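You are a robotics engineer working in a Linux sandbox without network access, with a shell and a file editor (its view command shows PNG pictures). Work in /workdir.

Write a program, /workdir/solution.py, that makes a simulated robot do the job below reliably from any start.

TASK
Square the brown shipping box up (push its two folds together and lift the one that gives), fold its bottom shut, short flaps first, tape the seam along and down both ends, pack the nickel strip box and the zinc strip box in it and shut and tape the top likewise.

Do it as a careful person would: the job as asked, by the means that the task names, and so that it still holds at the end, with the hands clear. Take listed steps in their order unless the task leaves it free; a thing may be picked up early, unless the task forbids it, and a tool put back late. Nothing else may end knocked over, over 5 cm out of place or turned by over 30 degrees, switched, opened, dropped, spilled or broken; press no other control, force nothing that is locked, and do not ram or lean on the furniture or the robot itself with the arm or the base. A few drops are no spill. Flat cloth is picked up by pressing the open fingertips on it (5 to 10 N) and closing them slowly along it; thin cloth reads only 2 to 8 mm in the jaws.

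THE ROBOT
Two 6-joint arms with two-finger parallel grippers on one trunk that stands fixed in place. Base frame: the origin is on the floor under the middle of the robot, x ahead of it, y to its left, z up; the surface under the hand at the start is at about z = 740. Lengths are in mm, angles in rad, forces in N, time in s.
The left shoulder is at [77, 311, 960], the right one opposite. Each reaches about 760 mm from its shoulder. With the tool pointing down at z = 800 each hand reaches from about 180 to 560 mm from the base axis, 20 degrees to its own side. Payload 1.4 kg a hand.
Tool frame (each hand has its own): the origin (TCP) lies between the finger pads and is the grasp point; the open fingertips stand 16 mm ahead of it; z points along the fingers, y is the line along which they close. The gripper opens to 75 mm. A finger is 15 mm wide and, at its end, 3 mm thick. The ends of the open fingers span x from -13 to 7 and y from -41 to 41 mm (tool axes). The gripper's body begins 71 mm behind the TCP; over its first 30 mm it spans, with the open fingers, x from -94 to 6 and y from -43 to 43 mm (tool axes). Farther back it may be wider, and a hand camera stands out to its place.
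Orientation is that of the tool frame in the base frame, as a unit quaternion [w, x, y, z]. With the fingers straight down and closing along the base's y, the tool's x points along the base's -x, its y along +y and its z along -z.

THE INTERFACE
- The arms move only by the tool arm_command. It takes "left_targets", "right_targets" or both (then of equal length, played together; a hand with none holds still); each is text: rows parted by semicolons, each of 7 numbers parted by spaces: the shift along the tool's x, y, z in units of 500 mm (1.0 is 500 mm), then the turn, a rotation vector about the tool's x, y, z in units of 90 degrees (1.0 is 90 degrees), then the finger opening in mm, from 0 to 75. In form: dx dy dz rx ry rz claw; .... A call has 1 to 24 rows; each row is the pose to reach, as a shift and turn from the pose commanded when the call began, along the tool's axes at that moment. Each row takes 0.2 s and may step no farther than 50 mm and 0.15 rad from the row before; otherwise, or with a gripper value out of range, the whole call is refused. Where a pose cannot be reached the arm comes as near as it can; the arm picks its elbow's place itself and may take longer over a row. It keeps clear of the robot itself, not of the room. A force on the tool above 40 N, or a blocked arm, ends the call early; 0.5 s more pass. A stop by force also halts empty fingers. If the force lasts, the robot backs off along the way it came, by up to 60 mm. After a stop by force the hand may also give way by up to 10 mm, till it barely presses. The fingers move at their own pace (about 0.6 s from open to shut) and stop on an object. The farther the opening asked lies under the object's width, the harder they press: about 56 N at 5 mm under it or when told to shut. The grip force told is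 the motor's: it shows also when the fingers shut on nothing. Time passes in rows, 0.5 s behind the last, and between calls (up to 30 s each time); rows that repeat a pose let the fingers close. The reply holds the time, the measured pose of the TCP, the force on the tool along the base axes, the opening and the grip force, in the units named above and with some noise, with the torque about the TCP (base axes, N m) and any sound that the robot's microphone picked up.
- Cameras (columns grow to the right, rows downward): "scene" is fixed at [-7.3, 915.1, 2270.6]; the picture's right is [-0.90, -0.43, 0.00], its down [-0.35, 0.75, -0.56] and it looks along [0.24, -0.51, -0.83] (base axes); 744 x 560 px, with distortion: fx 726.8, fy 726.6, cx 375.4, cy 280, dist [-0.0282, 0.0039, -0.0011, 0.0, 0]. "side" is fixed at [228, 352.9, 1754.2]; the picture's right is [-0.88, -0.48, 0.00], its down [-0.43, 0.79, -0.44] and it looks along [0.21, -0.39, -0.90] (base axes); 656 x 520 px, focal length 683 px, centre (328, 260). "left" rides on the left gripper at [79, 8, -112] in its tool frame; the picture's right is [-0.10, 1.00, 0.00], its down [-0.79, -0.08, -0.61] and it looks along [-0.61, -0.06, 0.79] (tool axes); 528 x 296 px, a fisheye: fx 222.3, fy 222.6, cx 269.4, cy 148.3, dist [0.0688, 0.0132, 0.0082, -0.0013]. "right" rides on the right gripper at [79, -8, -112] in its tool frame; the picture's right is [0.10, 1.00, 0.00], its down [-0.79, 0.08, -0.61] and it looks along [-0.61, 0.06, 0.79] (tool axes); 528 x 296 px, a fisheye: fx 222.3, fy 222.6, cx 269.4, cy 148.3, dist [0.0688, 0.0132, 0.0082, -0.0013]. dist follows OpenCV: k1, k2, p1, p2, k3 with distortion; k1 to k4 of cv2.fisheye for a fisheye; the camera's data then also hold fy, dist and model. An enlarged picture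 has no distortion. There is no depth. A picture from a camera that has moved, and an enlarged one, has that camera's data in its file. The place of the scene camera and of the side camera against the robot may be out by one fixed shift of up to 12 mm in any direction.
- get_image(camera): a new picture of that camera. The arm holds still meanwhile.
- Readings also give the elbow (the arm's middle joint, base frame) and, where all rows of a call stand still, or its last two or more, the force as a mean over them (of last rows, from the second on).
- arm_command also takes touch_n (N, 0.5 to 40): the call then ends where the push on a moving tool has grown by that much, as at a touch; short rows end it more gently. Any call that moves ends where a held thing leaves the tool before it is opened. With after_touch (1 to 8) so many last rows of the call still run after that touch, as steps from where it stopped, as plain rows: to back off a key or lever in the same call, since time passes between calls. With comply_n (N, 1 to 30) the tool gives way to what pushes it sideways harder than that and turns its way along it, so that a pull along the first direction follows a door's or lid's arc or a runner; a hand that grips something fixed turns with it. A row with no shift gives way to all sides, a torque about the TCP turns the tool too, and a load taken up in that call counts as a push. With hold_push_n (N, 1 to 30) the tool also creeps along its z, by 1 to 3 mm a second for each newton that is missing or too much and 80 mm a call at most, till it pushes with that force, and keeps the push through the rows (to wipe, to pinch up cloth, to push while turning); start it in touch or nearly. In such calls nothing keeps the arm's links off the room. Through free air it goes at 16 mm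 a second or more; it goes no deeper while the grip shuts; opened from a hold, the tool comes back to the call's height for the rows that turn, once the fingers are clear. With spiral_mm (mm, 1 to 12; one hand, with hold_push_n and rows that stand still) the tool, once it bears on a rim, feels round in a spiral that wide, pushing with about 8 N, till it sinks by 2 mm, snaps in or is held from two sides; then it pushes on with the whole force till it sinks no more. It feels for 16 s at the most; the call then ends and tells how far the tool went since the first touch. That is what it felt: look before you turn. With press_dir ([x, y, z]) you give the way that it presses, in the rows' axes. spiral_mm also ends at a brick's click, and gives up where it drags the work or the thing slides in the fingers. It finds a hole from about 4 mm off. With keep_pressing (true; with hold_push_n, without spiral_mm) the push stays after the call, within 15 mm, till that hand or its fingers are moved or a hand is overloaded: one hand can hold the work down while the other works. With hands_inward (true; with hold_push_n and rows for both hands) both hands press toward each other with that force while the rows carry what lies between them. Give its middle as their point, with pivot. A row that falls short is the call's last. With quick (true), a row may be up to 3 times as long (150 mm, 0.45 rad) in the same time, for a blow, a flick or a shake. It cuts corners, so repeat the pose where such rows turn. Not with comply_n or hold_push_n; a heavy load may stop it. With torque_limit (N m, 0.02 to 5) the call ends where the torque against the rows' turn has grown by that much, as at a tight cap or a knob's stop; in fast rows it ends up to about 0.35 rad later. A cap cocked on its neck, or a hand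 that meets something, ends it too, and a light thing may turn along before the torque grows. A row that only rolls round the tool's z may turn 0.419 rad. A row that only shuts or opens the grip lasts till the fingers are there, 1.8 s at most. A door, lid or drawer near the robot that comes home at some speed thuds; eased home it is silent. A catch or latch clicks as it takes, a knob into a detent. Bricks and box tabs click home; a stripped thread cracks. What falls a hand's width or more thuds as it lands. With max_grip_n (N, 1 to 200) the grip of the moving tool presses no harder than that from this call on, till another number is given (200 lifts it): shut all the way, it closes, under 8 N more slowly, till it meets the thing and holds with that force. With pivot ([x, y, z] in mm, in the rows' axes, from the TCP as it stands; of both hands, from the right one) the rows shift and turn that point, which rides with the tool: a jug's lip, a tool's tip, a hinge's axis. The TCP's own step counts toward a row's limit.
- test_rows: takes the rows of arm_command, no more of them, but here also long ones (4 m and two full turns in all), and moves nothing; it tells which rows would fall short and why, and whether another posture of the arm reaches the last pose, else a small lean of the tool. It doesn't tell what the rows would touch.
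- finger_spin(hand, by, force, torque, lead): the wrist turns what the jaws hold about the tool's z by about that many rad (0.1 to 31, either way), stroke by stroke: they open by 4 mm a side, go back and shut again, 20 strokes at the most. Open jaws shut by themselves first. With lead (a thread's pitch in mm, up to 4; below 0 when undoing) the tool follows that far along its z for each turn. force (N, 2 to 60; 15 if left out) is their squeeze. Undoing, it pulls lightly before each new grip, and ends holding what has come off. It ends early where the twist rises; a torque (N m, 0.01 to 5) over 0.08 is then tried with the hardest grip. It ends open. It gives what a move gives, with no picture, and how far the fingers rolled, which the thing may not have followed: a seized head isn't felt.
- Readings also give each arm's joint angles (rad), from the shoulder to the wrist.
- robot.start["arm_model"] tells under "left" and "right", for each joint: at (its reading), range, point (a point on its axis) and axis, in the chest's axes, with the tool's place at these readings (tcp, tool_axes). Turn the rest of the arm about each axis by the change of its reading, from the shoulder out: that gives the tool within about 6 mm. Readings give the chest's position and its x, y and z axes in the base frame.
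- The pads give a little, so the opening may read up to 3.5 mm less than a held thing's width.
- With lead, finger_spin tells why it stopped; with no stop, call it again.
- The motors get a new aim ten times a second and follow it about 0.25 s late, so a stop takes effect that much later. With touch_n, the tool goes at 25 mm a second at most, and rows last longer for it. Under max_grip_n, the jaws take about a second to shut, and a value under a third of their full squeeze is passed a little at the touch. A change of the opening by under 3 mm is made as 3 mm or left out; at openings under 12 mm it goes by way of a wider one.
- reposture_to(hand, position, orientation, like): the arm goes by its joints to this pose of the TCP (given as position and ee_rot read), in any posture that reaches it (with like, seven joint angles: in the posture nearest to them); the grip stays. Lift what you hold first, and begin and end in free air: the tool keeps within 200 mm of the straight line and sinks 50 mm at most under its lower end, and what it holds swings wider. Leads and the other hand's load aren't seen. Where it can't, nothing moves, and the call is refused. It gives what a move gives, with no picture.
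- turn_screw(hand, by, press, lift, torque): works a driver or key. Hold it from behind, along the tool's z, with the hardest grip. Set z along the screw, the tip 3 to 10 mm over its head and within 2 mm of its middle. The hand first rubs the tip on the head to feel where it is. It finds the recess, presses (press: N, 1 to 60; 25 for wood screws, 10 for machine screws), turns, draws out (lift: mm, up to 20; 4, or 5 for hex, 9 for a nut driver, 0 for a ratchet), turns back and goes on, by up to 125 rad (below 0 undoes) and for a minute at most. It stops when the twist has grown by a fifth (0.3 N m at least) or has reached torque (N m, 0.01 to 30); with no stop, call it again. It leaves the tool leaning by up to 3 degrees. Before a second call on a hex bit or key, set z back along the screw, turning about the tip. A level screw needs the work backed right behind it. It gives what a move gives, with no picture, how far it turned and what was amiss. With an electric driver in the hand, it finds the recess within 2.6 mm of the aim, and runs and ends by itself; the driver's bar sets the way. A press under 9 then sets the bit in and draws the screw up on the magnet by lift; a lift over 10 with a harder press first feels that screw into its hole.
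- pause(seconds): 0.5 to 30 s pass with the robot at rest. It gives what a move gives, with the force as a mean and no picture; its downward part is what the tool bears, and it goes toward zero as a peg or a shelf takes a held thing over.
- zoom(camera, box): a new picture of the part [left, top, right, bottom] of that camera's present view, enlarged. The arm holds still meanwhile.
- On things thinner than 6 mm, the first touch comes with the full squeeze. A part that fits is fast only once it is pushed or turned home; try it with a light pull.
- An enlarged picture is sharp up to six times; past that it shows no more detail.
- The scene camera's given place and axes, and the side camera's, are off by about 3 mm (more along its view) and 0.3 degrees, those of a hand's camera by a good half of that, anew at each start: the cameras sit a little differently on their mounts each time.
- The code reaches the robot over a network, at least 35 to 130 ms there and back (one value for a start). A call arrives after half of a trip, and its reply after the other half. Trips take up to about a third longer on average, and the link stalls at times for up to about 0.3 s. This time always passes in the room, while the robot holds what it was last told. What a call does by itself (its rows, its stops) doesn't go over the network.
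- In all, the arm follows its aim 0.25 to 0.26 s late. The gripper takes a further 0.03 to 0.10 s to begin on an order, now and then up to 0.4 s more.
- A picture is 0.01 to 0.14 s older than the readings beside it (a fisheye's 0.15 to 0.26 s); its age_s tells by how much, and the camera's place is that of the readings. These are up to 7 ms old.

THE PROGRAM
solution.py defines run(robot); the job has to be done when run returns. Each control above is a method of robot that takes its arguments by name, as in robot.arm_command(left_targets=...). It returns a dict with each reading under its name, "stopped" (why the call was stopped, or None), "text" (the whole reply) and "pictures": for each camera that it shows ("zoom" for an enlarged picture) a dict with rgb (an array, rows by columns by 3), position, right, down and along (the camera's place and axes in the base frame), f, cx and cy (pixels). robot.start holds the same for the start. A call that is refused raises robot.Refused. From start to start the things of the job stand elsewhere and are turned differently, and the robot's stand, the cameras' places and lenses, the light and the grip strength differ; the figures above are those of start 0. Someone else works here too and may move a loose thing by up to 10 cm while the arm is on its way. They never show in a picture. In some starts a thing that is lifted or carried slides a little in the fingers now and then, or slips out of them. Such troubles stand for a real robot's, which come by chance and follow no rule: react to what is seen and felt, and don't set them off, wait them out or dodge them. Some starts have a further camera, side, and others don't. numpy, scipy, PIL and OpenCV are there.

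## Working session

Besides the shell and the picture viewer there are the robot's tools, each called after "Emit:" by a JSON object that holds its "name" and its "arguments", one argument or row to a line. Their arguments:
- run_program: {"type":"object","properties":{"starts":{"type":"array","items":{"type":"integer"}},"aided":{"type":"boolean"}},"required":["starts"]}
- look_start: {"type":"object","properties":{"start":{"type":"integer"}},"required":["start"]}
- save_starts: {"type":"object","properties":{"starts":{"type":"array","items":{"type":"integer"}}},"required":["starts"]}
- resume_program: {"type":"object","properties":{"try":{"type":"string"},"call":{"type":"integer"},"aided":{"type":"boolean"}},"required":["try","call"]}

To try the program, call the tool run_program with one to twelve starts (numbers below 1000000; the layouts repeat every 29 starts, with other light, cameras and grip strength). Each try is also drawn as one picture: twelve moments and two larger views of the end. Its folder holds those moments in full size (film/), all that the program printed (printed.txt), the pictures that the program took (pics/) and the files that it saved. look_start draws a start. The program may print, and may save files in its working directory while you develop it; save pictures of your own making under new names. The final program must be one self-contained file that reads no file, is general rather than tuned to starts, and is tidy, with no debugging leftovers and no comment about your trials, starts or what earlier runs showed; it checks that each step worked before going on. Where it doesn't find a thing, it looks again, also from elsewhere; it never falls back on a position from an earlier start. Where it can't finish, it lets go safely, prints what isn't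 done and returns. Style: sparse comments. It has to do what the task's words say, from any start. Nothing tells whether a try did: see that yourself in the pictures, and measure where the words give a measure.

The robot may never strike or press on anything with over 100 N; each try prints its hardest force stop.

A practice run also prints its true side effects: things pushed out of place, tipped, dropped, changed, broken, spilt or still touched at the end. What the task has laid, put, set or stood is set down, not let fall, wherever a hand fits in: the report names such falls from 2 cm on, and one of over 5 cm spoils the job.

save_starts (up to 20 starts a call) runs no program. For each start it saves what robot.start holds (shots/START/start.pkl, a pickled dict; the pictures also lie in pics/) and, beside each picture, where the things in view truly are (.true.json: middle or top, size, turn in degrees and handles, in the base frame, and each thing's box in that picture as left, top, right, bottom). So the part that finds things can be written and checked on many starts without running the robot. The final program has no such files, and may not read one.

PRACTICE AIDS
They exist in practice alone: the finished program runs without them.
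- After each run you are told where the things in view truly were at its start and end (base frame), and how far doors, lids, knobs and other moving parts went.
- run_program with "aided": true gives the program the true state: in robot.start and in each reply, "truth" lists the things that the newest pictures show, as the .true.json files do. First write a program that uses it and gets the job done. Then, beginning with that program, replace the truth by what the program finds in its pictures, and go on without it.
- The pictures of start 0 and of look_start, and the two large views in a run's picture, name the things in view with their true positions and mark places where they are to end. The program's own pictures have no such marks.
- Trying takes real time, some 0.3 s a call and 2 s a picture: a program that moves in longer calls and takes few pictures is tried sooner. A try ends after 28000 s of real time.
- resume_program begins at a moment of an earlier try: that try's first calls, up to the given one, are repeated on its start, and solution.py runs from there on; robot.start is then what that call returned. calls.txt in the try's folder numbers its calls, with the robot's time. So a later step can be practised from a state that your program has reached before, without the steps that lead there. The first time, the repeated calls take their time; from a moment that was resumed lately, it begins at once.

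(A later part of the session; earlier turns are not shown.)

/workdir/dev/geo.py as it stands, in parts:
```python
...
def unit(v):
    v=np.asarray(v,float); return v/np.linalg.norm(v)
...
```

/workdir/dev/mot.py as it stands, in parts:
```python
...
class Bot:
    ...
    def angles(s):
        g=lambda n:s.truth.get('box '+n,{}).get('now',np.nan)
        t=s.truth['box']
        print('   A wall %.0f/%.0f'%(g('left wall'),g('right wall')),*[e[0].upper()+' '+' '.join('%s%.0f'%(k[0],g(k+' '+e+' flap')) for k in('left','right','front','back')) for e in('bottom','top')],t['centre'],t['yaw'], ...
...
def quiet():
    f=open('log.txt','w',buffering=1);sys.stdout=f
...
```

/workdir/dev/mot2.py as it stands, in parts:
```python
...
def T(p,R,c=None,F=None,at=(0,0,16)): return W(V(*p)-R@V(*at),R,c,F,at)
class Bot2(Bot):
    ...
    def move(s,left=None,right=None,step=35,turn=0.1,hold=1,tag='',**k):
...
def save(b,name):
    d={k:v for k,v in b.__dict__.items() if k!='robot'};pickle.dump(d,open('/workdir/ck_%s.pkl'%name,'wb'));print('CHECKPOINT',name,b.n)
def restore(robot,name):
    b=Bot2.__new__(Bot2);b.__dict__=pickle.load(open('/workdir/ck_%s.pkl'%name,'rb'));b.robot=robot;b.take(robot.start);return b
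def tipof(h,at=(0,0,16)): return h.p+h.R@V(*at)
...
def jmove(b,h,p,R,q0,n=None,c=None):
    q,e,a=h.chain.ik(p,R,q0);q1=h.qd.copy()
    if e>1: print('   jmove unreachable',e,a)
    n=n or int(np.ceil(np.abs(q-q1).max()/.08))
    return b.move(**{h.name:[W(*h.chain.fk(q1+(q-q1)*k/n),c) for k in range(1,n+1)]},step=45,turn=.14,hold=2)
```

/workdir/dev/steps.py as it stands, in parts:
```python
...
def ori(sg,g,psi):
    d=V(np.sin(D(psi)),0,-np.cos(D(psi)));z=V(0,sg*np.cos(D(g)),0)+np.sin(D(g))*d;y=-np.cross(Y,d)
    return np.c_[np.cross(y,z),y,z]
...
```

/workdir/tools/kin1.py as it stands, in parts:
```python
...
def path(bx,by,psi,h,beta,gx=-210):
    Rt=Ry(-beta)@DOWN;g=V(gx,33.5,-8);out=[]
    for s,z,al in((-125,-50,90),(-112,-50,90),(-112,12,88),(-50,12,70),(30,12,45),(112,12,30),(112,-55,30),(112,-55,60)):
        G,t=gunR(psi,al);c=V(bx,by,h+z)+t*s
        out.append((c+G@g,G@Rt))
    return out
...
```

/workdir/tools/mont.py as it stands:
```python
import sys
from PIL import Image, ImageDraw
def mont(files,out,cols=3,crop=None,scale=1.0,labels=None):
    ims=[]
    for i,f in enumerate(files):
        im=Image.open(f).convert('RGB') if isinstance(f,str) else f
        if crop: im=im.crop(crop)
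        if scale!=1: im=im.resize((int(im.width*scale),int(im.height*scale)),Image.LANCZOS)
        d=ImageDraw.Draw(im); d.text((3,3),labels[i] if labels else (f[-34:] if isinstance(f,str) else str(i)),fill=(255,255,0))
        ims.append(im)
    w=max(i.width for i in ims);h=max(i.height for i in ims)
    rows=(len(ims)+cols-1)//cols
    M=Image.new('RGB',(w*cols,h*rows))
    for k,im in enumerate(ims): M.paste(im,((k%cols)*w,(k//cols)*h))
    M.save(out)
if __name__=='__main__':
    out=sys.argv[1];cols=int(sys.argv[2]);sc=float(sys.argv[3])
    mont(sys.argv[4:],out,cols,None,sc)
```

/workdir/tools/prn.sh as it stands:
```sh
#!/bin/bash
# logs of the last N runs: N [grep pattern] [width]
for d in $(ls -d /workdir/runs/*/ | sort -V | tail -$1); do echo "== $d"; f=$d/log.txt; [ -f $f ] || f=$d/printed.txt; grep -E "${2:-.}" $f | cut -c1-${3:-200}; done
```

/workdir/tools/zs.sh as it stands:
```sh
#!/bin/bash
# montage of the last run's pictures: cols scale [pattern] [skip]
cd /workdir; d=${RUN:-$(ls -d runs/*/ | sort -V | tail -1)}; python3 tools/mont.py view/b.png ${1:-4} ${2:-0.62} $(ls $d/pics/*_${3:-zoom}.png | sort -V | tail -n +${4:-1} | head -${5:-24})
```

View /workdir/view/b.png

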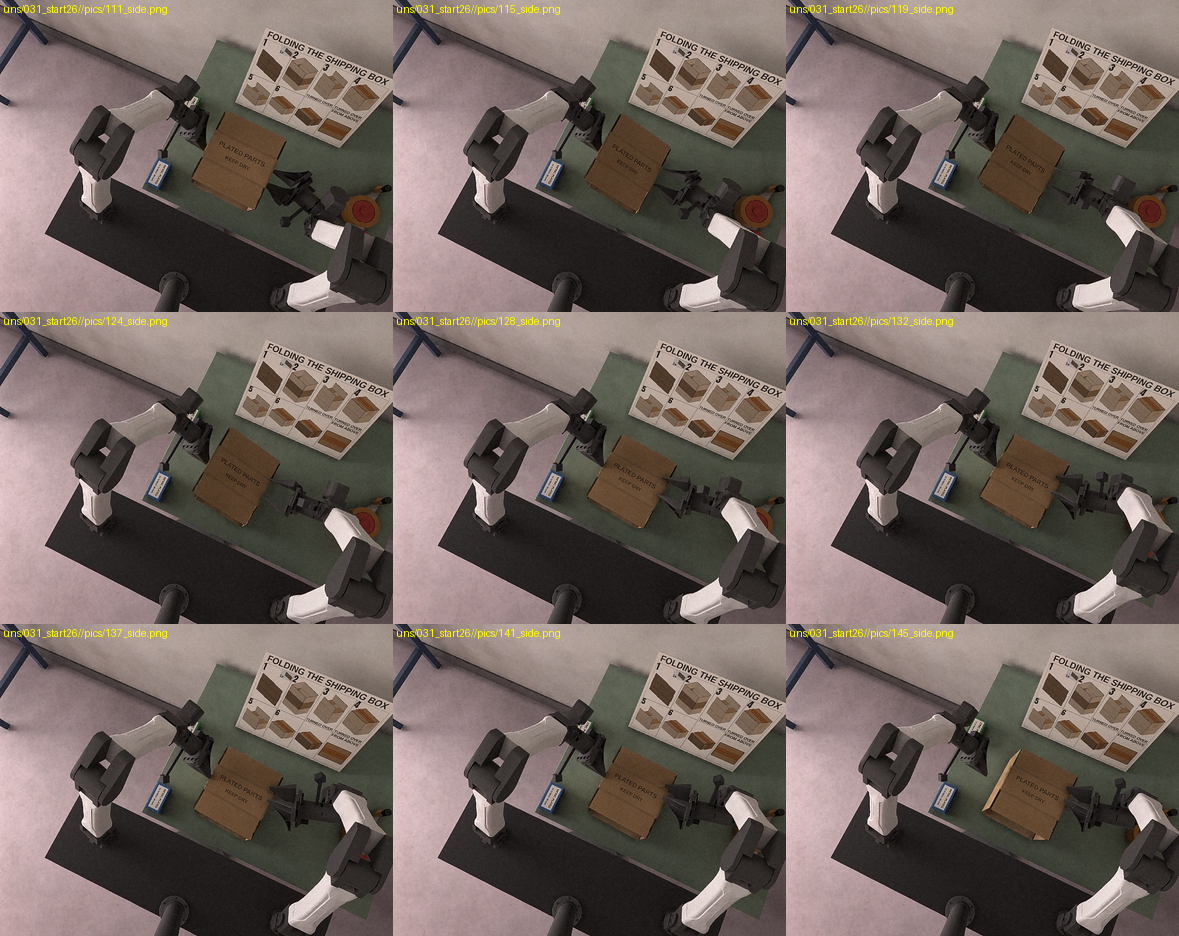

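```bash
cd /workdir; cat > solution.py <<'E'
import sys;sys.path.insert(0,'/workdir/dev')
from steps import *
def run(robot):
    quiet();b=restore(robot,'c');L,R=b.L,b.R
    def look():
        b.pic('right');b.pic('side');b.angles();print('    ',b.truth['box left wall']['centre'],b.truth['box right wall']['centre'],tipof(L,aL),tipof(R,(6,30,15)),tipof(R,(6,-30,15)),b.r['t'])
    b.move(right=T((358,-200,900),RR))
    c0=V(370,-17,813);F=8
    RLf=Rx(-50)@DOWN;aT=(6,0,15);hw=[103]
    def pose(c,ps,out,f): return T(c+(hw[0]+out)*Y,RLf,0,-f*Y,aL),T(c-(hw[0]+out)*Y,ori(1,30,ps),56,f*Y,aT)
    def go(seq,**k):
        P=[pose(*s) for s in seq];return b.move(left=[p[0] for p in P],right=[p[1] for p in P],**k)
    l,r=pose(c0+60*Z,55,50,0)
    b.move(left=l);jmove(b,R,r['p'],r['R'],D(V(0,40,150,-60,30,85)),c=56)
    go([(c0,55,25,0),(c0,55,5,0)],step=20)
    go([(c0,55,-6,0),(c0,55,-6,F)],step=4,hold=2)
    hw[0]=(tipof(L,aL)[1]-tipof(R,aT)[1])/2;print('hw',hw)
    go([(V(370,-17,890),55,0,F)],step=5);look()
    for a in (0,0,2,4,6,8,10,12):
        go([(V(370,-17,890),55-a,0,F)],step=4,turn=.04);look()
E
```

```text
(no output)
```

Emit:
{"name": "resume_program", "arguments": {
  "try": "027_start26",
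  "call": 75,
  "aided": true
}}

```text
start 26: the program ran to its end; ended at 137 s after 32 calls; force stops 0; side effects: ct carton right is still touched; ct carton left is still touched; picture: runs/032_start26/film.png
truly, at the start (base frame, mm): brown shipping box middle [350.0, -105.0, 742.0], turned -90.0 degrees; nickel strip box middle [361.0, 136.0, 758.0], turned 115.0 degrees; brown shipping box inside top [310.0, -105.0, 813.0], turned -90.0 degrees; zinc strip box middle [473.0, 180.0, 758.0], turned 133.0 degrees; brown shipping box left bottom flap middle [273.0, -75.0, 748.0], turned to 0.0 degrees (shut 90.0, open 0.0); brown shipping box front bottom flap middle [269.0, -105.0, 742.0], turned to 0.0 degrees (shut 90.0, open 0.0); brown shipping box left wall middle [350.0, -75.0, 748.0], turned to 2.0 degrees (shut 90.0, open 0.0); brown shipping box back bottom flap middle [269.0, -245.0, 751.0], turned to 0.0 degrees (shut 90.0, open 0.0); brown shipping box back wall middle [350.0, -245.0, 751.0], turned to 178.0 degrees (shut 90.0, open 0.0); brown shipping box left top flap middle [427.0, -75.0, 748.0], turned to 0.0 degrees (shut 90.0, open 0.0); brown shipping box front top flap middle [431.0, -105.0, 742.0], turned to 0.0 degrees (shut 90.0, open 0.0); brown shipping box right bottom flap middle [273.0, -275.0, 744.0], turned to -0.0 degrees (shut 90.0, open 0.0); brown shipping box right wall middle [350.0, -275.0, 744.0], turned to 2.0 degrees (shut 90.0, open 0.0); brown shipping box back top flap middle [431.0, -245.0, 751.0], turned to 0.0 degrees (shut 90.0, open 0.0); brown shipping box right top flap middle [428.0, -275.0, 744.0], turned to -0.0 degrees (shut 90.0, open 0.0); red tape gun middle [389.0, -488.0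, 769.0], turned 5.0 degrees
truly, at the end (base frame, mm): brown shipping box middle [367.0, -30.0, 776.0], turned -94.0 degrees; nickel strip box middle [246.0, 212.0, 758.0], turned 180.0 degrees; brown shipping box inside top [326.0, -52.0, 843.0], turned -94.0 degrees; zinc strip box middle [519.0, 223.0, 758.0], turned 179.0 degrees; brown shipping box left wall middle [374.0, 73.0, 881.0], turned to 117.1 degrees (shut 90.0, open 0.0); brown shipping box left bottom flap middle [297.0, 78.0, 881.0], turned to -0.0 degrees (shut 90.0, open 0.0); brown shipping box right wall middle [361.0, -118.0, 813.0], turned to 117.1 degrees (shut 90.0, open 0.0); brown shipping box left top flap middle [451.0, 68.0, 881.0], turned to -0.0 degrees (shut 90.0, open 0.0); brown shipping box right top flap middle [439.0, -123.0, 813.0], turned to -0.0 degrees (shut 90.0, open 0.0); brown shipping box back wall middle [368.0, -14.0, 918.0], turned to 62.9 degrees (shut 90.0, open 0.0); brown shipping box right bottom flap middle [284.0, -113.0, 813.0], turned to 0.0 degrees (shut 90.0, open 0.0); brown shipping box back bottom flap middle [287.0, -9.0, 918.0], turned to 0.0 degrees (shut 90.0, open 0.0); brown shipping box back top flap middle [449.0, -20.0, 918.0], turned to 0.1 degrees (shut 90.0, open 0.0); brown shipping box front bottom flap middle [286.0, -25.0, 776.0], turned to 1.1 degrees (shut 90.0, open 0.0); box leaflet middle [714.0, -135.0, 873.0], turned -90.0 degrees; red tape gun middle [389.0, -488.0, 769.0], turned 5.0 degrees
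truly, parts that move: brown shipping box left bottom flap turns from 90 (shut) to 0 (open) degrees: 0 at the start, 0 to 0 on the way, -0 at the end; brown shipping box front bottom flap turns from 90 (shut) to 0 (open) degrees: 0 at the start, 0 to 1.1 on the way, 1.1 at the end; brown shipping box left wall turns from 90 (shut) to 0 (open) degrees: 2 at the start, 2 to 117.1 on the way, 117.1 at the end; brown shipping box back bottom flap turns from 90 (shut) to 0 (open) degrees: 0 at the start, 0 to 0 on the way, 0 at the end; brown shipping box back wall turns from 90 (shut) to 0 (open) degrees: 178 at the start, 62.9 to 178 on the way, 62.9 at the end; brown shipping box left top flap turns from 90 (shut) to 0 (open) degrees: 0 at the start, 0 to 0 on the way, -0 at the end; brown shipping box front top flap turns from 90 (shut) to 0 (open) degrees: 0 at the start, 0 to 0 on the way, 0 at the end; brown shipping box right bottom flap turns from 90 (shut) to 0 (open) degrees: -0 at the start, -0 to -0 on the way, 0 at the end
```

```bash
cd /workdir; tools/prn.sh 1 . 220 | tail -n +7; tools/zs.sh 3 0.75 right
```

```text
hw [np.float64(97.68415618458914)]
81  l p(370,96,892) e(0,1,-7) eR(1,1,0) f(-0,6,-3) gap0 q(12,24,110,32,43,19) r p(365,-130,889) e(-3,1,-3) eR(0,0,-0) f(2,-7,-5) gap56 q(1,26,151,-53,31,91)  
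   A wall 90/90 B l-0 r0 f0 b0 T l-0 r-0 f0 b0 [372.0, -17.0, 811.0] -92.0 1
     [375.0, 85.0, 882.0] [369.0, -118.0, 884.0] [370.26  81.88 882.9 ] [ 384.18 -114.04  911.8 ] [ 349.6  -113.98  862.77] 127.8
84  l p(370,96,892) e(0,1,-7) eR(1,1,0) f(0,7,-3) gap0 q(12,24,110,32,43,19) r p(365,-130,888) e(-3,1,-3) eR(0,0,-0) f(2,-8,-4) gap56 q(1,26,151,-53,31,91)  
   A wall 90/90 B l-0 r0 f0 b0 T l-0 r-0 f0 b0 [371.0, -17.0, 811.0] -92.0 1
     [375.0, 85.0, 882.0] [369.0, -118.0, 884.0] [369.95  82.   883.07] [ 383.98 -114.04  911.6 ] [ 349.4  -113.98  862.57] 129.0
87  l p(370,96,892) e(-0,1,-6) eR(1,1,0) f(-0,8,-3) gap0 q(12,24,110,32,43,19) r p(365,-130,888) e(-4,1,-3) eR(-0,0,0) f(3,-8,-4) gap56 q(1,26,151,-53,31,91)  
   A wall 90/90 B l-0 r0 f0 b0 T l-0 r-0 f0 b0 [371.0, -17.0, 811.0] -92.0 1
     [375.0, 86.0, 882.0] [369.0, -118.0, 884.0] [369.85  82.   883.27] [ 383.79 -113.86  911.53] [ 349.12 -113.96  862.57] 130.1
90  l p(366,87,899) e(-4,-7,1) eR(-1,1,-1) f(1,3,-2) gap0 q(14,24,110,32,41,19) r p(365,-123,892) e(-3,7,1) eR(0,-0,1) f(-1,-2,-3) gap56 q(2,25,150,-48,30,91)  
   A wall 116/116 B l-0 r0 f1 b0 T l-0 r-0 f0 b0 [367.0, -30.0, 775.0] -94.0 19
     [374.0, 74.0, 879.0] [361.0, -117.0, 813.0] [366.15  73.14 890.7 ] [ 384.73 -106.76  914.64] [ 348.94 -107.57  866.49] 131.3
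93  l p(366,86,900) e(-4,-8,2) eR(-1,1,-1) f(2,2,-2) gap0 q(14,24,110,32,40,19) r p(364,-123,892) e(-5,8,1) eR(0,-1,2) f(-1,-2,-4) gap56 q(2,24,149,-46,30,91)  
   A wall 117/117 B l-0 r0 f1 b0 T l-0 r-0 f0 b0 [367.0, -30.0, 775.0] -94.0 20
     [374.0, 74.0, 880.0] [361.0, -118.0, 813.0] [365.83  72.38 891.8 ] [ 383.48 -106.28  914.11] [ 346.15 -107.24  867.15] 132.4
96  l p(366,86,900) e(-4,-8,2) eR(-1,1,-1) f(1,2,-3) gap0 q(14,24,110,32,40,19) r p(363,-123,892) e(-5,8,0) eR(0,-1,2) f(-1,-2,-3) gap56 q(2,24,149,-43,30,91)  
   A wall 117/117 B l-0 r0 f1 b0 T l-0 r-0 f0 b0 [367.0, -30.0, 775.0] -94.0 20
     [374.0, 74.0, 880.0] [361.0, -118.0, 813.0] [365.93  72.28 892.  ] [ 383.79 -106.11  913.37] [ 344.89 -107.    867.69] 133.6
99  l p(366,86,901) e(-4,-8,2) eR(-1,1,-1) f(0,3,-2) gap0 q(14,24,110,32,40,19) r p(364,-122,892) e(-5,8,1) eR(1,0,2) f(-1,-1,-3) gap56 q(2,23,148,-39,30,91)  
   A wall 117/117 B l-0 r0 f1 b0 T l-0 r-0 f0 b0 [367.0, -30.0, 776.0] -94.0 20
     [374.0, 74.0, 881.0] [361.0, -118.0, 813.0] [366.03  72.27 892.72] [ 385.2  -106.    912.95] [ 344.25 -106.88  869.11] 134.7
102  l p(366,86,901) e(-4,-8,3) eR(-1,1,-1) f(0,2,-2) gap0 q(14,24,110,32,40,19) r p(363,-122,893) e(-5,8,1) eR(1,-0,2) f(-2,-1,-3) gap56 q(2,23,147,-36,30,91)  
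   A wall 117/117 B l-0 r0 f1 b0 T l-0 r-0 f0 b0 [367.0, -30.0, 776.0] -94.0 20
     [374.0, 73.0, 881.0] [361.0, -118.0, 813.0] [366.13  72.05 893.06] [ 385.44 -105.84  912.79] [ 343.14 -106.64  870.24] 135.9
105  l p(367,86,901) e(-3,-9,3) eR(-1,1,-1) f(2,3,-3) gap0 q(14,24,110,32,40,19) r p(363,-122,893) e(-5,8,1) eR(1,-0,2) f(-1,-1,-3) gap56 q(2,22,147,-34,29,92)  
   A wall 117/117 B l-0 r0 f1 b0 T l-0 r-0 f0 b0 [367.0, -30.0, 776.0] -94.0 20
     [374.0, 73.0, 881.0] [361.0, -118.0, 813.0] [366.23  71.95 893.26] [ 385.82 -105.77  911.76] [ 342.18 -106.71  870.59] 137.1
```

View /workdir/view/b.png

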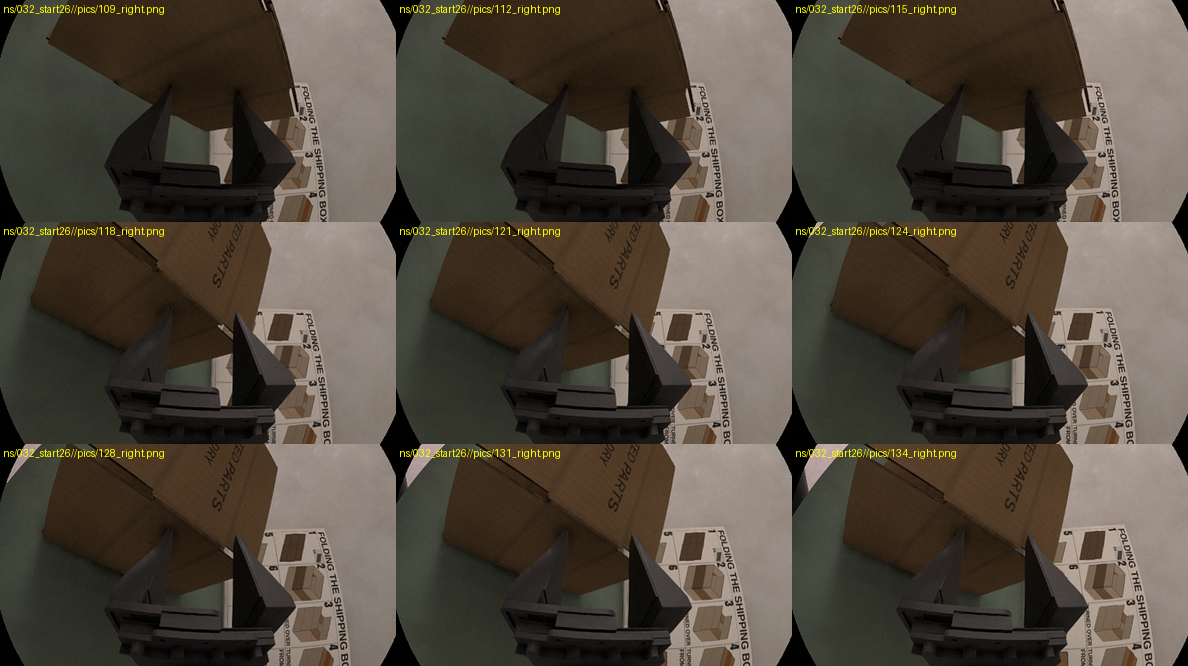

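```bash
cd /workdir; cat >> dev/steps.py <<'E'
def boxpose(b):
    for k in list(b.truth):
        if 'wall' in k: del b.truth[k]
    b.pic('side');b.pic('scene');b.angles()
    l,r=V(*b.truth['box left wall']['centre']),V(*b.truth['box right wall']['centre'])
    u=unit((l-r)*[1,1,0]);u*=np.sign(u[1]);yaw=np.degrees(np.arctan2(-u[0],u[1]))
    print('   box',(l+r)/2,yaw)
    return (l+r)/2,yaw
def flip2(b,c0,yaw,c1,zc,F=8,p0=55):
    L,R=b.L,b.R;aT=(6,0,15);hw=[103]
    def pose(c,yw,ps,out,f):
        Q=Rz(yw);u=Q@Y
        return T(c+(hw[0]+out)*u,Q@Rx(-50)@DOWN,0,-f*u,aL),T(c-(hw[0]+out)*u,Q@ori(1,30,ps),56,f*u,aT)
    def go(seq,**k):
        P=[pose(*s) for s in seq];return b.move(left=[p[0] for p in P],right=[p[1] for p in P],**k)
    span=lambda:np.linalg.norm(tipof(L,aL)-tipof(R,aT))
    l,r=pose(c0+60*Z,yaw,p0,50,0)
    b.move(left=l);jmove(b,R,r['p'],r['R'],D(V(0,40,150,-60,30,85)),c=56)
    go([(c0,yaw,p0,25,0),(c0,yaw,p0,5,0)],step=20)
    go([(c0,yaw,p0,-6,0),(c0,yaw,p0,-6,F)],step=4,hold=2)
    hw[0]=span()/2;print('hw',hw)
    up=V(c0[0],c0[1],zc);up1=V(c1[0],c1[1],zc)
    seq=[(up,yaw,p0,0,F)]+[(up+(up1-up)*a/90,yaw*(1-a/90),p0-a,0,F) for a in (5,15,30,45,60,75,90)]+[(c1,0,p0-90,0,F)]
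    ok=True
    for s in seq:
        go([s],step=5,turn=.05);print('   span',span()-2*hw[0])
        if span()<2*hw[0]-8: ok=False;break
    c,yw,ps=s[:3]
    go([(c,yw,ps,0,0),(c,yw,ps,35,0)],step=5)
    go([(V(c[0],c[1],900),yw,ps,50,0)])
    return ok
E
cat > solution.py <<'E'
import sys;sys.path.insert(0,'/workdir/dev')
from steps import *
def run(robot):
    quiet();b=restore(robot,'c');L,R=b.L,b.R
    b.move(right=T((358,-200,900),RR))
    for i in range(3):
        c,yaw=boxpose(b)
        if flip2(b,c,yaw,V(370,-17,853),890): break
    boxpose(b)
    save(b,'e')
E
```

```text
(no output)
```

Emit:
{"name": "resume_program", "arguments": {
  "try": "027_start26",
  "call": 75,
  "aided": true
}}

```text
start 26: the program ran to its end; ended at 165 s after 31 calls; force stops 0; side effects: none; picture: runs/033_start26/film.png
truly, at the start (base frame, mm): brown shipping box middle [350.0, -105.0, 742.0], turned -90.0 degrees; nickel strip box middle [361.0, 136.0, 758.0], turned 115.0 degrees; brown shipping box inside top [310.0, -105.0, 813.0], turned -90.0 degrees; zinc strip box middle [473.0, 180.0, 758.0], turned 133.0 degrees; brown shipping box left bottom flap middle [273.0, -75.0, 748.0], turned to 0.0 degrees (shut 90.0, open 0.0); brown shipping box front bottom flap middle [269.0, -105.0, 742.0], turned to 0.0 degrees (shut 90.0, open 0.0); brown shipping box left wall middle [350.0, -75.0, 748.0], turned to 2.0 degrees (shut 90.0, open 0.0); brown shipping box back bottom flap middle [269.0, -245.0, 751.0], turned to 0.0 degrees (shut 90.0, open 0.0); brown shipping box back wall middle [350.0, -245.0, 751.0], turned to 178.0 degrees (shut 90.0, open 0.0); brown shipping box left top flap middle [427.0, -75.0, 748.0], turned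 to 0.0 degrees (shut 90.0, open 0.0); brown shipping box front top flap middle [431.0, -105.0, 742.0], turned to 0.0 degrees (shut 90.0, open 0.0); brown shipping box right bottom flap middle [273.0, -275.0, 744.0], turned to -0.0 degrees (shut 90.0, open 0.0); brown shipping box right wall middle [350.0, -275.0, 744.0], turned to 2.0 degrees (shut 90.0, open 0.0); brown shipping box back top flap middle [431.0, -245.0, 751.0], turned to 0.0 degrees (shut 90.0, open 0.0); brown shipping box right top flap middle [428.0, -275.0, 744.0], turned to -0.0 degrees (shut 90.0, open 0.0); red tape gun middle [389.0, -488.0, 769.0], turned 5.0 degrees
truly, at the end (base frame, mm): brown shipping box middle [368.0, -21.0, 742.0], turned -104.0 degrees; nickel strip box middle [246.0, 212.0, 758.0], turned 180.0 degrees; brown shipping box inside top [330.0, -12.0, 813.0], turned -104.0 degrees; zinc strip box middle [519.0, 223.0, 758.0], turned 179.0 degrees; brown shipping box right wall middle [344.0, -121.0, 814.0], turned to 89.4 degrees (shut 90.0, open 0.0); brown shipping box left wall middle [393.0, 77.0, 814.0], turned to 89.4 degrees (shut 90.0, open 0.0); brown shipping box right top flap middle [419.0, -139.0, 813.0], turned to -0.0 degrees (shut 90.0, open 0.0); brown shipping box left bottom flap middle [317.0, 96.0, 814.0], turned to -0.0 degrees (shut 90.0, open 0.0); brown shipping box left top flap middle [468.0, 59.0, 814.0], turned to -0.0 degrees (shut 90.0, open 0.0); brown shipping box right bottom flap middle [269.0, -102.0, 813.0], turned to 0.0 degrees (shut 90.0, open 0.0); brown shipping box back wall middle [368.0, -22.0, 885.0], turned to 90.6 degrees (shut 90.0, open 0.0); brown shipping box back top flap middle [447.0, -42.0, 885.0], turned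 to 0.1 degrees (shut 90.0, open 0.0); brown shipping box back bottom flap middle [289.0, -3.0, 885.0], turned to 0.0 degrees (shut 90.0, open 0.0); brown shipping box front top flap middle [447.0, -41.0, 742.0], turned to 1.0 degrees (shut 90.0, open 0.0); brown shipping box front bottom flap middle [289.0, -2.0, 742.0], turned to 0.7 degrees (shut 90.0, open 0.0); red tape gun middle [389.0, -488.0, 769.0], turned 5.0 degrees
truly, parts that move: brown shipping box left bottom flap turns from 90 (shut) to 0 (open) degrees: 0 at the start, 0 to 0 on the way, -0 at the end; brown shipping box front bottom flap turns from 90 (shut) to 0 (open) degrees: 0 at the start, 0 to 0.9 on the way, 0.7 at the end; brown shipping box left wall turns from 90 (shut) to 0 (open) degrees: 2 at the start, 2 to 118.3 on the way, 89.4 at the end; brown shipping box back bottom flap turns from 90 (shut) to 0 (open) degrees: 0 at the start, 0 to 0 on the way, 0 at the end; brown shipping box back wall turns from 90 (shut) to 0 (open) degrees: 178 at the start, 61.8 to 178 on the way, 90.6 at the end; brown shipping box left top flap turns from 90 (shut) to 0 (open) degrees: 0 at the start, 0 to 0 on the way, -0 at the end; brown shipping box front top flap turns from 90 (shut) to 0 (open) degrees: 0 at the start, 0 to 1.1 on the way, 1 at the end; brown shipping box right bottom flap turns from 90 (shut) to 0 (open) degrees: -0 at the start, -0 to -0 on the way, 0 at the end
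```

```bash
cd /workdir; tools/prn.sh 1 . 170; tools/zs.sh 3 0.6 side
```

```text
== /workdir/runs/033_start26/
76  r p(360,-211,911) e(2,-1,-1) eR(-0,-0,-1) f(-4,2,-1) gap6 q(-2,20,105,56,52,-2)  
   A wall 91/91 B l-0 r0 f0 b0 T l-0 r-0 f0 b0 [370.0, -17.0, 742.0] -90.0 0
   box [370.5 -16.  814. ] 0.2808594146833859
79  l p(372,149,884) e(2,-1,1) eR(0,0,0) f(-0,2,2) gap0 q(4,26,110,40,41,6)  
80  r p(365,-183,873) e(-4,2,-2) eR(-0,1,0) f(1,-1,2) gap56 q(-10,27,146,-32,22,73)  
81  l p(364,105,821) e(-6,-0,-1) eR(-0,1,-0) f(-0,1,1) gap0 q(11,33,116,19,41,17) r p(366,-141,816) e(-4,-1,0) eR(0,-0,1) f(0,-2,3) gap56 q(-2,48,147,-67,28,88)  
82  l p(364,96,820) e(-6,1,-2) eR(0,1,0) f(1,9,2) gap0 q(12,33,116,17,42,20) r p(367,-130,816) e(-2,-1,1) eR(0,-0,0) f(1,-10,3) gap56 q(1,49,147,-72,30,91)  
hw [np.float64(97.62774813699542)]
83  l p(370,96,891) e(-0,1,-7) eR(1,1,0) f(-0,6,-3) gap0 q(12,24,110,32,43,19) r p(367,-129,888) e(-2,0,-3) eR(-0,0,-0) f(2,-7,-4) gap56 q(1,26,151,-52,31,91)  
   span 0.8976310626533746
84  l p(367,87,899) e(-3,-8,1) eR(-1,1,-1) f(0,3,-2) gap0 q(14,24,110,32,41,19) r p(365,-122,893) e(-4,7,2) eR(0,-0,2) f(-2,-3,-4) gap56 q(2,24,149,-43,30,91)  
   span -15.98575444676905
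85  l p(372,130,897) e(3,0,-1) eR(-0,-0,0) f(-2,-2,-2) gap0 q(7,24,109,38,41,11) r p(371,-165,890) e(1,0,-1) eR(0,0,0) f(0,2,-4) gap56 q(-6,23,146,-30,25,80)  
86  l p(371,147,907) e(1,2,-2) eR(0,-0,0) f(0,-0,-3) gap0 q(4,23,108,43,40,7) r p(372,-180,901) e(2,-0,-0) eR(0,-0,-0) f(-0,1,-2) gap56 q(-9,20,144,-20,23,74)  
   A wall 89/89 B l-0 r0 f1 b0 T l-0 r-0 f0 b0 [374.0, -18.0, 742.0] -95.0 0
   box [374.  -19.5 814. ] -5.067161725853199
89  l p(391,148,880) e(2,1,-2) eR(0,0,0) f(-3,-1,0) gap0 q(4,33,99,48,40,-1)  
90  r p(354,-187,873) e(-3,1,-3) eR(0,1,-0) f(0,-1,3) gap56 q(-11,27,154,-48,25,82)  
91  l p(380,100,825) e(-4,-2,3) eR(-0,1,-0) f(2,1,0) gap0 q(12,38,106,29,40,10) r p(361,-143,817) e(-0,0,1) eR(0,-0,1) f(-1,-1,4) gap56 q(-1,50,152,-80,33,94)  
92  l p(380,92,823) e(-4,1,0) eR(1,1,0) f(3,8,-0) gap0 q(13,38,106,27,41,12) r p(365,-133,818) e(3,-1,2) eR(0,-1,-0) f(-3,-10,6) gap56 q(1,51,151,-84,35,97)  
hw [np.float64(97.94371158508292)]
93  l p(382,81,899) e(-2,-11,1) eR(-2,-0,-1) f(2,3,-3) gap0 q(14,30,100,40,39,12) r p(354,-127,890) e(-8,5,-1) eR(0,1,1) f(2,-1,-5) gap56 q(2,25,157,-61,35,96)  
   span -15.677744001804143
94  l p(388,127,898) e(1,1,-0) eR(0,-0,-0) f(-5,-2,-0) gap0 q(7,30,99,48,40,3) r p(360,-167,891) e(1,1,-1) eR(-0,-0,0) f(0,2,-3) gap56 q(-7,23,155,-51,29,88)  
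95  l p(390,143,906) e(1,1,-2) eR(0,-0,0) f(-1,-0,-2) gap0 q(5,30,97,52,40,0) r p(360,-183,902) e(2,0,1) eR(-0,-1,-0) f(-0,2,-3) gap56 q(-10,19,154,-43,26,84)  
   A wall 90/90 B l-0 r0 f1 b0 T l-0 r-0 f1 b0 [372.0, -20.0, 742.0] -99.0 0
   box [372.5 -19.5 814. ] -9.323591778138013
98  l p(400,146,881) e(1,0,-2) eR(0,-0,0) f(-5,-1,-0) gap0 q(5,38,91,56,40,-6)  
99  r p(340,-185,872) e(-3,1,-3) eR(-0,1,0) f(1,-1,3) gap56 q(-11,27,161,-60,29,87)  
   CLIPPED right (-5,53,156,-89,35,95)
   UNREACHABLE right (351,-142,815) 10 0.07 (0,53,157,-88,38,99)
   CLIPPED right (0,54,155,-89,39,100)
100  l p(389,100,822) e(-3,-1,0) eR(0,1,-0) f(4,0,-0) gap0 q(12,43,98,37,40,3) r p(349,-144,816) e(-1,-3,1) eR(0,1,0) f(-3,-4,11) gap56 q(-1,52,157,-90,37,98)  
   UNREACHABLE right (351,-138,815) 12 0.08 (1,53,157,-88,39,99)
   CLIPPED right (1,55,155,-89,40,100)
   UNREACHABLE right (352,-134,815) 13 0.09 (2,54,156,-88,40,100)
   CLIPPED right (2,55,155,-89,41,101)
   UNREACHABLE right (352,-131,815) 15 0.10 (3,54,156,-88,41,101)
   CLIPPED right (3,55,155,-89,41,102)
   UNREACHABLE right (352,-131,815) 15 0.10 (3,54,156,-88,41,101)
   CLIPPED right (4,55,155,-89,41,102)
   UNREACHABLE right (352,-131,815) 15 0.10 (3,54,156,-88,41,101)
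   CLIPPED right (4,55,155,-89,40,101)
   UNREACHABLE right (352,-131,815) 15 0.10 (3,54,156,-88,41,101)
   CLIPPED right (4,55,155,-89,40,101)
   UNREACHABLE right (352,-131,815) 15 0.10 (3,54,156,-88,41,101)
   CLIPPED right (5,55,155,-90,39,101)
101  l p(386,89,821) e(-5,-1,-1) eR(-0,1,0) f(5,7,0) gap0 q(13,43,99,35,40,6) r p(353,-134,817) e(0,-4,2) eR(0,1,0) f(-6,-14,14) gap55 q(2,53,156,-92,39,100)  
hw [np.float64(98.10970445505605)]
   UNREACHABLE right (352,-131,820) 12 0.08 (3,52,157,-88,40,101)
   CLIPPED right (5,51,158,-90,39,101)
   UNREACHABLE right (352,-131,825) 9 0.06 (3,50,157,-88,40,101)
   CLIPPED right (5,49,158,-90,39,101)
   UNREACHABLE right (352,-131,830) 6 0.04 (3,49,158,-88,40,101)
   CLIPPED right (5,47,159,-90,39,101)
   UNREACHABLE right (352,-131,834) 3 0.02 (3,47,158,-88,40,101)
   CLIPPED right (5,46,159,-90,39,101)
102  l p(387,77,901) e(-4,-14,3) eR(-3,1,-1) f(1,2,-2) gap0 q(14,35,93,48,37,6) r p(346,-126,892) e(-7,6,0) eR(0,0,2) f(2,-2,-5) gap56 q(4,25,162,-70,40,100)  
   span -19.010516949340598
103  l p(398,124,901) e(1,-1,3) eR(-1,-0,0) f(-6,-1,-1) gap0 q(8,35,91,55,39,-2) r p(344,-166,889) e(-2,1,-2) eR(-0,0,-0) f(2,2,-4) gap56 q(-6,22,162,-62,33,93)  
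104  l p(401,140,910) e(2,-1,1) eR(-1,-1,0) f(-5,-2,1) gap0 q(6,35,88,60,39,-5) r p(347,-182,903) e(3,-1,2) eR(-0,-1,-0) f(-1,2,-4) gap56 q(-10,17,161,-53,30,89)  
   A wall 89/89 B l-0 r0 f1 b0 T l-0 r-0 f1 b0 [368.0, -21.0, 742.0] -104.0 0
   box [368.5 -22.  814. ] -13.899987412035628
CHECKPOINT e 106
```

View /workdir/view/b.png

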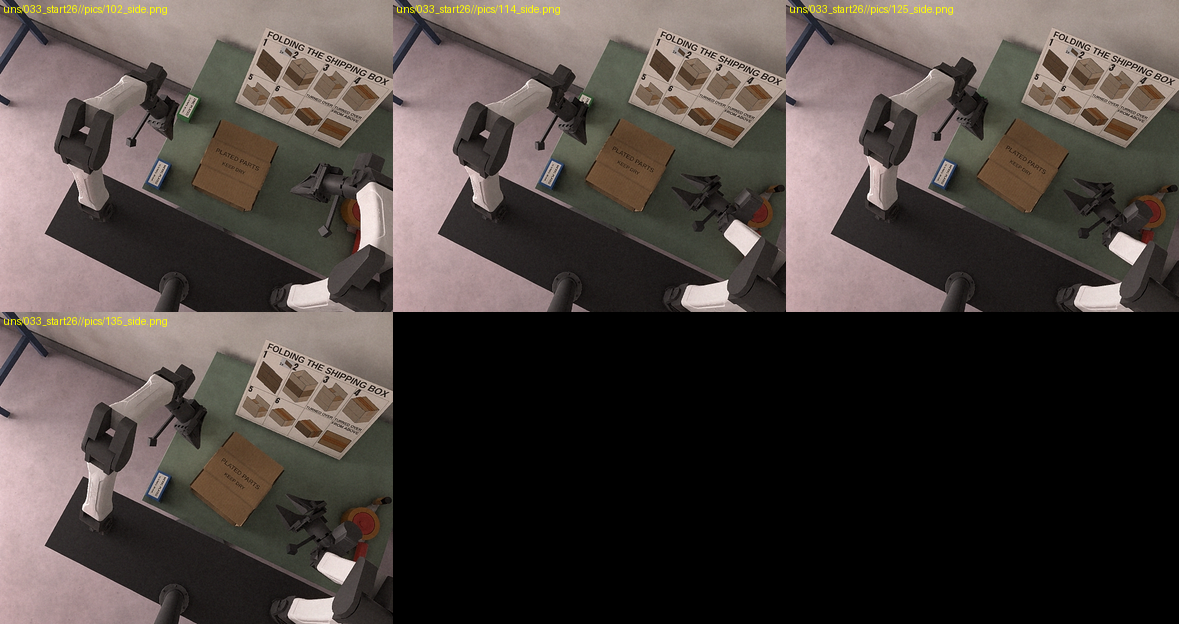

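```bash
cd /workdir; cat > solution.py <<'E'
import sys;sys.path.insert(0,'/workdir/dev')
from steps import *
def trial(b,name,F=8,cr=56,cl=0,pr=20,pl=0,g=30,gl=40):
    L,R=b.L,b.R;aT=(6,0,15);hw=[103];print('=====',name)
    c0,yaw=boxpose(b);c0[2]=813
    def pose(c,yw,ps,out,f):
        Q=Rz(yw);u=Q@Y
        l=T(c+(hw[0]+out)*u,Q@Rx(-50)@DOWN,0,-f*u,aL) if pl is None else T(c+(hw[0]+out)*u,Q@ori(-1,gl,pl+ps),cl,-f*u,aT)
        return l,T(c-(hw[0]+out)*u,Q@ori(1,g,pr+ps),cr,f*u,aT)
    def go(seq,**k):
        P=[pose(*s) for s in seq];return b.move(left=[p[0] for p in P],right=[p[1] for p in P],**k)
    span=lambda:np.linalg.norm(tipof(L,aL if pl is None else aT)-tipof(R,aT))
    l,r=pose(c0+70*Z,yaw,0,50,0)
    jmove(b,L,l['p'],l['R'],L.qd if pl is None else D(V(0,40,130,0,150,-85)),c=cl);jmove(b,R,r['p'],r['R'],D(V(0,40,140,-30,30,85)),c=cr)
    go([(c0,yaw,0,25,0),(c0,yaw,0,5,0)],step=20)
    go([(c0,yaw,0,-6,0),(c0,yaw,0,-6,F)],step=4,hold=2)
    hw[0]=span()/2;up=V(375,-15,880)
    for s in [(c0+30*Z,yaw,0,0,F),(up,0,0,0,F),(up,0,-10,0,F),(up,0,10,0,F),(up,0,0,0,F),(V(375,-15,814),0,0,0,F)]:
        go([s],step=5,turn=.05);b.pic('side');t=b.truth
        print('S  span %.0f'%(span()-2*hw[0]),ii(t['box left wall']['centre']),ii(t['box right wall']['centre']),t['box left wall']['now'],ii(L.f),ii(R.f))
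        if span()<2*hw[0]-8: break
    c,yw,ps=s[:3]
    go([(c,yw,ps,0,0),(c,yw,ps,35,0)],step=5)
    go([(V(c[0],c[1],900),yw,ps,50,0)])
def run(robot):
    quiet();b=restore(robot,'c');L,R=b.L,b.R
    b.move(right=T((358,-200,900),RR))
    trial(b,'both closed',cr=0,pl=None)
    trial(b,'psi20',pl=None)
    trial(b,'psi20 F13',pl=None,F=13)
    trial(b,'psi20 F5',pl=None,F=5)
    trial(b,'psi20 g45',pl=None,g=45)
    trial(b,'psi20 g15',pl=None,g=20)
E
```

```text
(no output)
```

Emit:
{"name": "resume_program", "arguments": {
  "try": "027_start26",
  "call": 75,
  "aided": true
}}

```text
start 26: the program ran to its end; ended at 203 s after 63 calls; force stops 0; side effects: none; picture: runs/034_start26/film.png
truly, at the start (base frame, mm): brown shipping box middle [350.0, -105.0, 742.0], turned -90.0 degrees; nickel strip box middle [361.0, 136.0, 758.0], turned 115.0 degrees; brown shipping box inside top [310.0, -105.0, 813.0], turned -90.0 degrees; zinc strip box middle [473.0, 180.0, 758.0], turned 133.0 degrees; brown shipping box left bottom flap middle [273.0, -75.0, 748.0], turned to 0.0 degrees (shut 90.0, open 0.0); brown shipping box front bottom flap middle [269.0, -105.0, 742.0], turned to 0.0 degrees (shut 90.0, open 0.0); brown shipping box left wall middle [350.0, -75.0, 748.0], turned to 2.0 degrees (shut 90.0, open 0.0); brown shipping box back bottom flap middle [269.0, -245.0, 751.0], turned to 0.0 degrees (shut 90.0, open 0.0); brown shipping box back wall middle [350.0, -245.0, 751.0], turned to 178.0 degrees (shut 90.0, open 0.0); brown shipping box left top flap middle [427.0, -75.0, 748.0], turned to 0.0 degrees (shut 90.0, open 0.0); brown shipping box front top flap middle [431.0, -105.0, 742.0], turned to 0.0 degrees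 (shut 90.0, open 0.0); brown shipping box right bottom flap middle [273.0, -275.0, 744.0], turned to -0.0 degrees (shut 90.0, open 0.0); brown shipping box right wall middle [350.0, -275.0, 744.0], turned to 2.0 degrees (shut 90.0, open 0.0); brown shipping box back top flap middle [431.0, -245.0, 751.0], turned to 0.0 degrees (shut 90.0, open 0.0); brown shipping box right top flap middle [428.0, -275.0, 744.0], turned to -0.0 degrees (shut 90.0, open 0.0); red tape gun middle [389.0, -488.0, 769.0], turned 5.0 degrees
truly, at the end (base frame, mm): brown shipping box middle [357.0, -60.0, 742.0], turned -103.0 degrees; nickel strip box middle [246.0, 212.0, 758.0], turned 180.0 degrees; zinc strip box middle [519.0, 223.0, 758.0], turned 179.0 degrees; brown shipping box right wall middle [334.0, -157.0, 814.0], turned to 91.0 degrees (shut 90.0, open 0.0); brown shipping box left wall middle [381.0, 41.0, 814.0], turned to 91.0 degrees (shut 90.0, open 0.0); brown shipping box right top flap middle [410.0, -175.0, 814.0], turned to 0.0 degrees (shut 90.0, open 0.0); brown shipping box left bottom flap middle [306.0, 59.0, 814.0], turned to -0.0 degrees (shut 90.0, open 0.0); brown shipping box right bottom flap middle [259.0, -140.0, 814.0], turned to 0.0 degrees (shut 90.0, open 0.0); brown shipping box left top flap middle [457.0, 23.0, 814.0], turned to -0.0 degrees (shut 90.0, open 0.0); brown shipping box back wall middle [358.0, -57.0, 885.0], turned to 89.0 degrees (shut 90.0, open 0.0); brown shipping box back top flap middle [437.0, -76.0, 885.0], turned to 0.0 degrees (shut 90.0, open 0.0); brown shipping box back bottom flap middle [279.0, -38.0, 885.0], turned to 0.0 degrees (shut 90.0, open 0.0); brown shipping box front bottom flap middle [278.0, -41.0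, 742.0], turned to 0.9 degrees (shut 90.0, open 0.0); red tape gun middle [389.0, -488.0, 769.0], turned 5.0 degrees; box leaflet middle [714.0, -135.0, 873.0], turned -90.0 degrees
truly, parts that move: brown shipping box left bottom flap turns from 90 (shut) to 0 (open) degrees: 0 at the start, 0 to 0 on the way, -0 at the end; brown shipping box front bottom flap turns from 90 (shut) to 0 (open) degrees: 0 at the start, 0 to 0.9 on the way, 0.9 at the end; brown shipping box left wall turns from 90 (shut) to 0 (open) degrees: 2 at the start, 2 to 128 on the way, 91 at the end; brown shipping box back bottom flap turns from 90 (shut) to 0 (open) degrees: 0 at the start, 0 to 0 on the way, 0 at the end; brown shipping box back wall turns from 90 (shut) to 0 (open) degrees: 178 at the start, 52 to 178 on the way, 89 at the end; brown shipping box left top flap turns from 90 (shut) to 0 (open) degrees: 0 at the start, 0 to 0 on the way, -0 at the end; brown shipping box front top flap turns from 90 (shut) to 0 (open) degrees: 0 at the start, 0 to 0 on the way, 0 at the end; brown shipping box right bottom flap turns from 90 (shut) to 0 (open) degrees: -0 at the start, -0 to -0 on the way, 0 at the end
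```

```bash
cd /workdir; tools/prn.sh 1 '^S|===|box|UNRE|rror' 170
```

```text
== /workdir/runs/034_start26/
===== both closed
   box [370.5 -16.  814. ] 0.2808594146833859
S  span -13 (378,82,841) (373,-120,821) 120.3 (0,4,-4) (3,-4,-3)
===== psi20
   box [375.5 -32.5 814. ] -2.5385445983987927
S  span -14 (386,62,841) (358,-137,811) 117.1 (0,3,-4) (2,-2,-3)
===== psi20 F13
   box [371.5 -46.5 814. ] -5.9061411137705
S  span -21 (387,47,853) (339,-147,816) 128.0 (2,6,-2) (1,-6,-5)
===== psi20 F5
   box [368.  -59.5 814. ] -9.045801261590764
S  span -1 (390,40,835) (353,-159,814) 99.5 (1,2,-3) (2,-2,-4)
S  span -9 (373,76,852) (357,-123,813) 110.8 (5,1,-2) (-1,-1,-2)
===== psi20 g45
   box [366.  -27.5 814. ] -5.6267457151407285
S  span -14 (380,68,836) (344,-130,810) 117.4 (0,3,-4) (-2,-3,-2)
===== psi20 g15
   box [358.5 -42.  814. ] -9.926245506651705
S  span -10 (385,52,840) (336,-144,811) 116.5 (2,3,-3) (0,-2,-3)
```

```bash
cd /workdir; cat > solution.py <<'E'
import sys;sys.path.insert(0,'/workdir/dev')
from steps import *
def trial(b,name,RLx,RRx,ql,qr,F=8,cr=0,cl=0,al=(0,0,16),ar=(0,0,16)):
    L,R=b.L,b.R;hw=[103];print('=====',name)
    c0,yaw=boxpose(b);c0[2]=813
    def pose(c,yw,ps,out,f):
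        Q=Rz(yw);u=Q@Y
        return T(c+(hw[0]+out)*u,Q@RLx,cl,-f*u,al),T(c-(hw[0]+out)*u,Q@RRx,cr,f*u,ar)
    def go(seq,**k):
        P=[pose(*s) for s in seq];return b.move(left=[p[0] for p in P],right=[p[1] for p in P],**k)
    span=lambda:np.linalg.norm(tipof(L,al)-tipof(R,ar))
    l,r=pose(c0+70*Z,yaw,0,50,0)
    jmove(b,L,l['p'],l['R'],D(V(*ql)),c=cl);jmove(b,R,r['p'],r['R'],D(V(*qr)),c=cr)
    go([(c0,yaw,0,25,0),(c0,yaw,0,5,0)],step=20)
    go([(c0,yaw,0,-6,0),(c0,yaw,0,-6,F)],step=4,hold=2)
    hw[0]=span()/2;up=V(375,-15,880)
    for s in [(c0+30*Z,yaw,0,0,F),(up,0,0,0,F),(up+30*X,0,-10,0,F),(up,0,0,0,F),(V(375,-15,814),0,0,0,F)]:
        go([s],step=5,turn=.05);b.pic('side');t=b.truth
        print('S  span %.0f'%(span()-2*hw[0]),ii(t['box left wall']['centre']),ii(t['box right wall']['centre']),t['box left wall']['now'],ii(L.f),ii(R.f),ii(tipof(L,al)),ii(tipof(R,ar)))
        if span()<2*hw[0]-8: break
    c,yw,ps=s[:3]
    go([(c,yw,ps,0,0),(c,yw,ps,35,0)],step=5)
    go([(V(c[0],c[1],900),yw,ps,50,0)])
def run(robot):
    quiet();b=restore(robot,'c');L,R=b.L,b.R
    b.move(right=T((358,-200,900),RR))
    ql=(10,30,110,30,40,15);qr=(0,30,110,30,140,0)
    qr=np.degrees(R.qd)
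    trial(b,'both sideways',Rx(-50)@DOWN,Rx(50)@DOWN,ql,qr)
    trial(b,'left edge',ori(-1,30,0),Rx(50)@DOWN,(10,40,130,0,30,-85),qr,al=(6,0,15))
    trial(b,'right sloped edge',Rx(-50)@DOWN,ori(1,45,0)@Rz(180),ql,(0,40,130,30,40,-90),ar=(-8,0,15))
    trial(b,'right sloped edge open',Rx(-50)@DOWN,ori(1,45,0)@Rz(180),ql,(0,40,130,30,40,-90),ar=(-8,0,15),cr=56)
E
```

```text
(no output)
```

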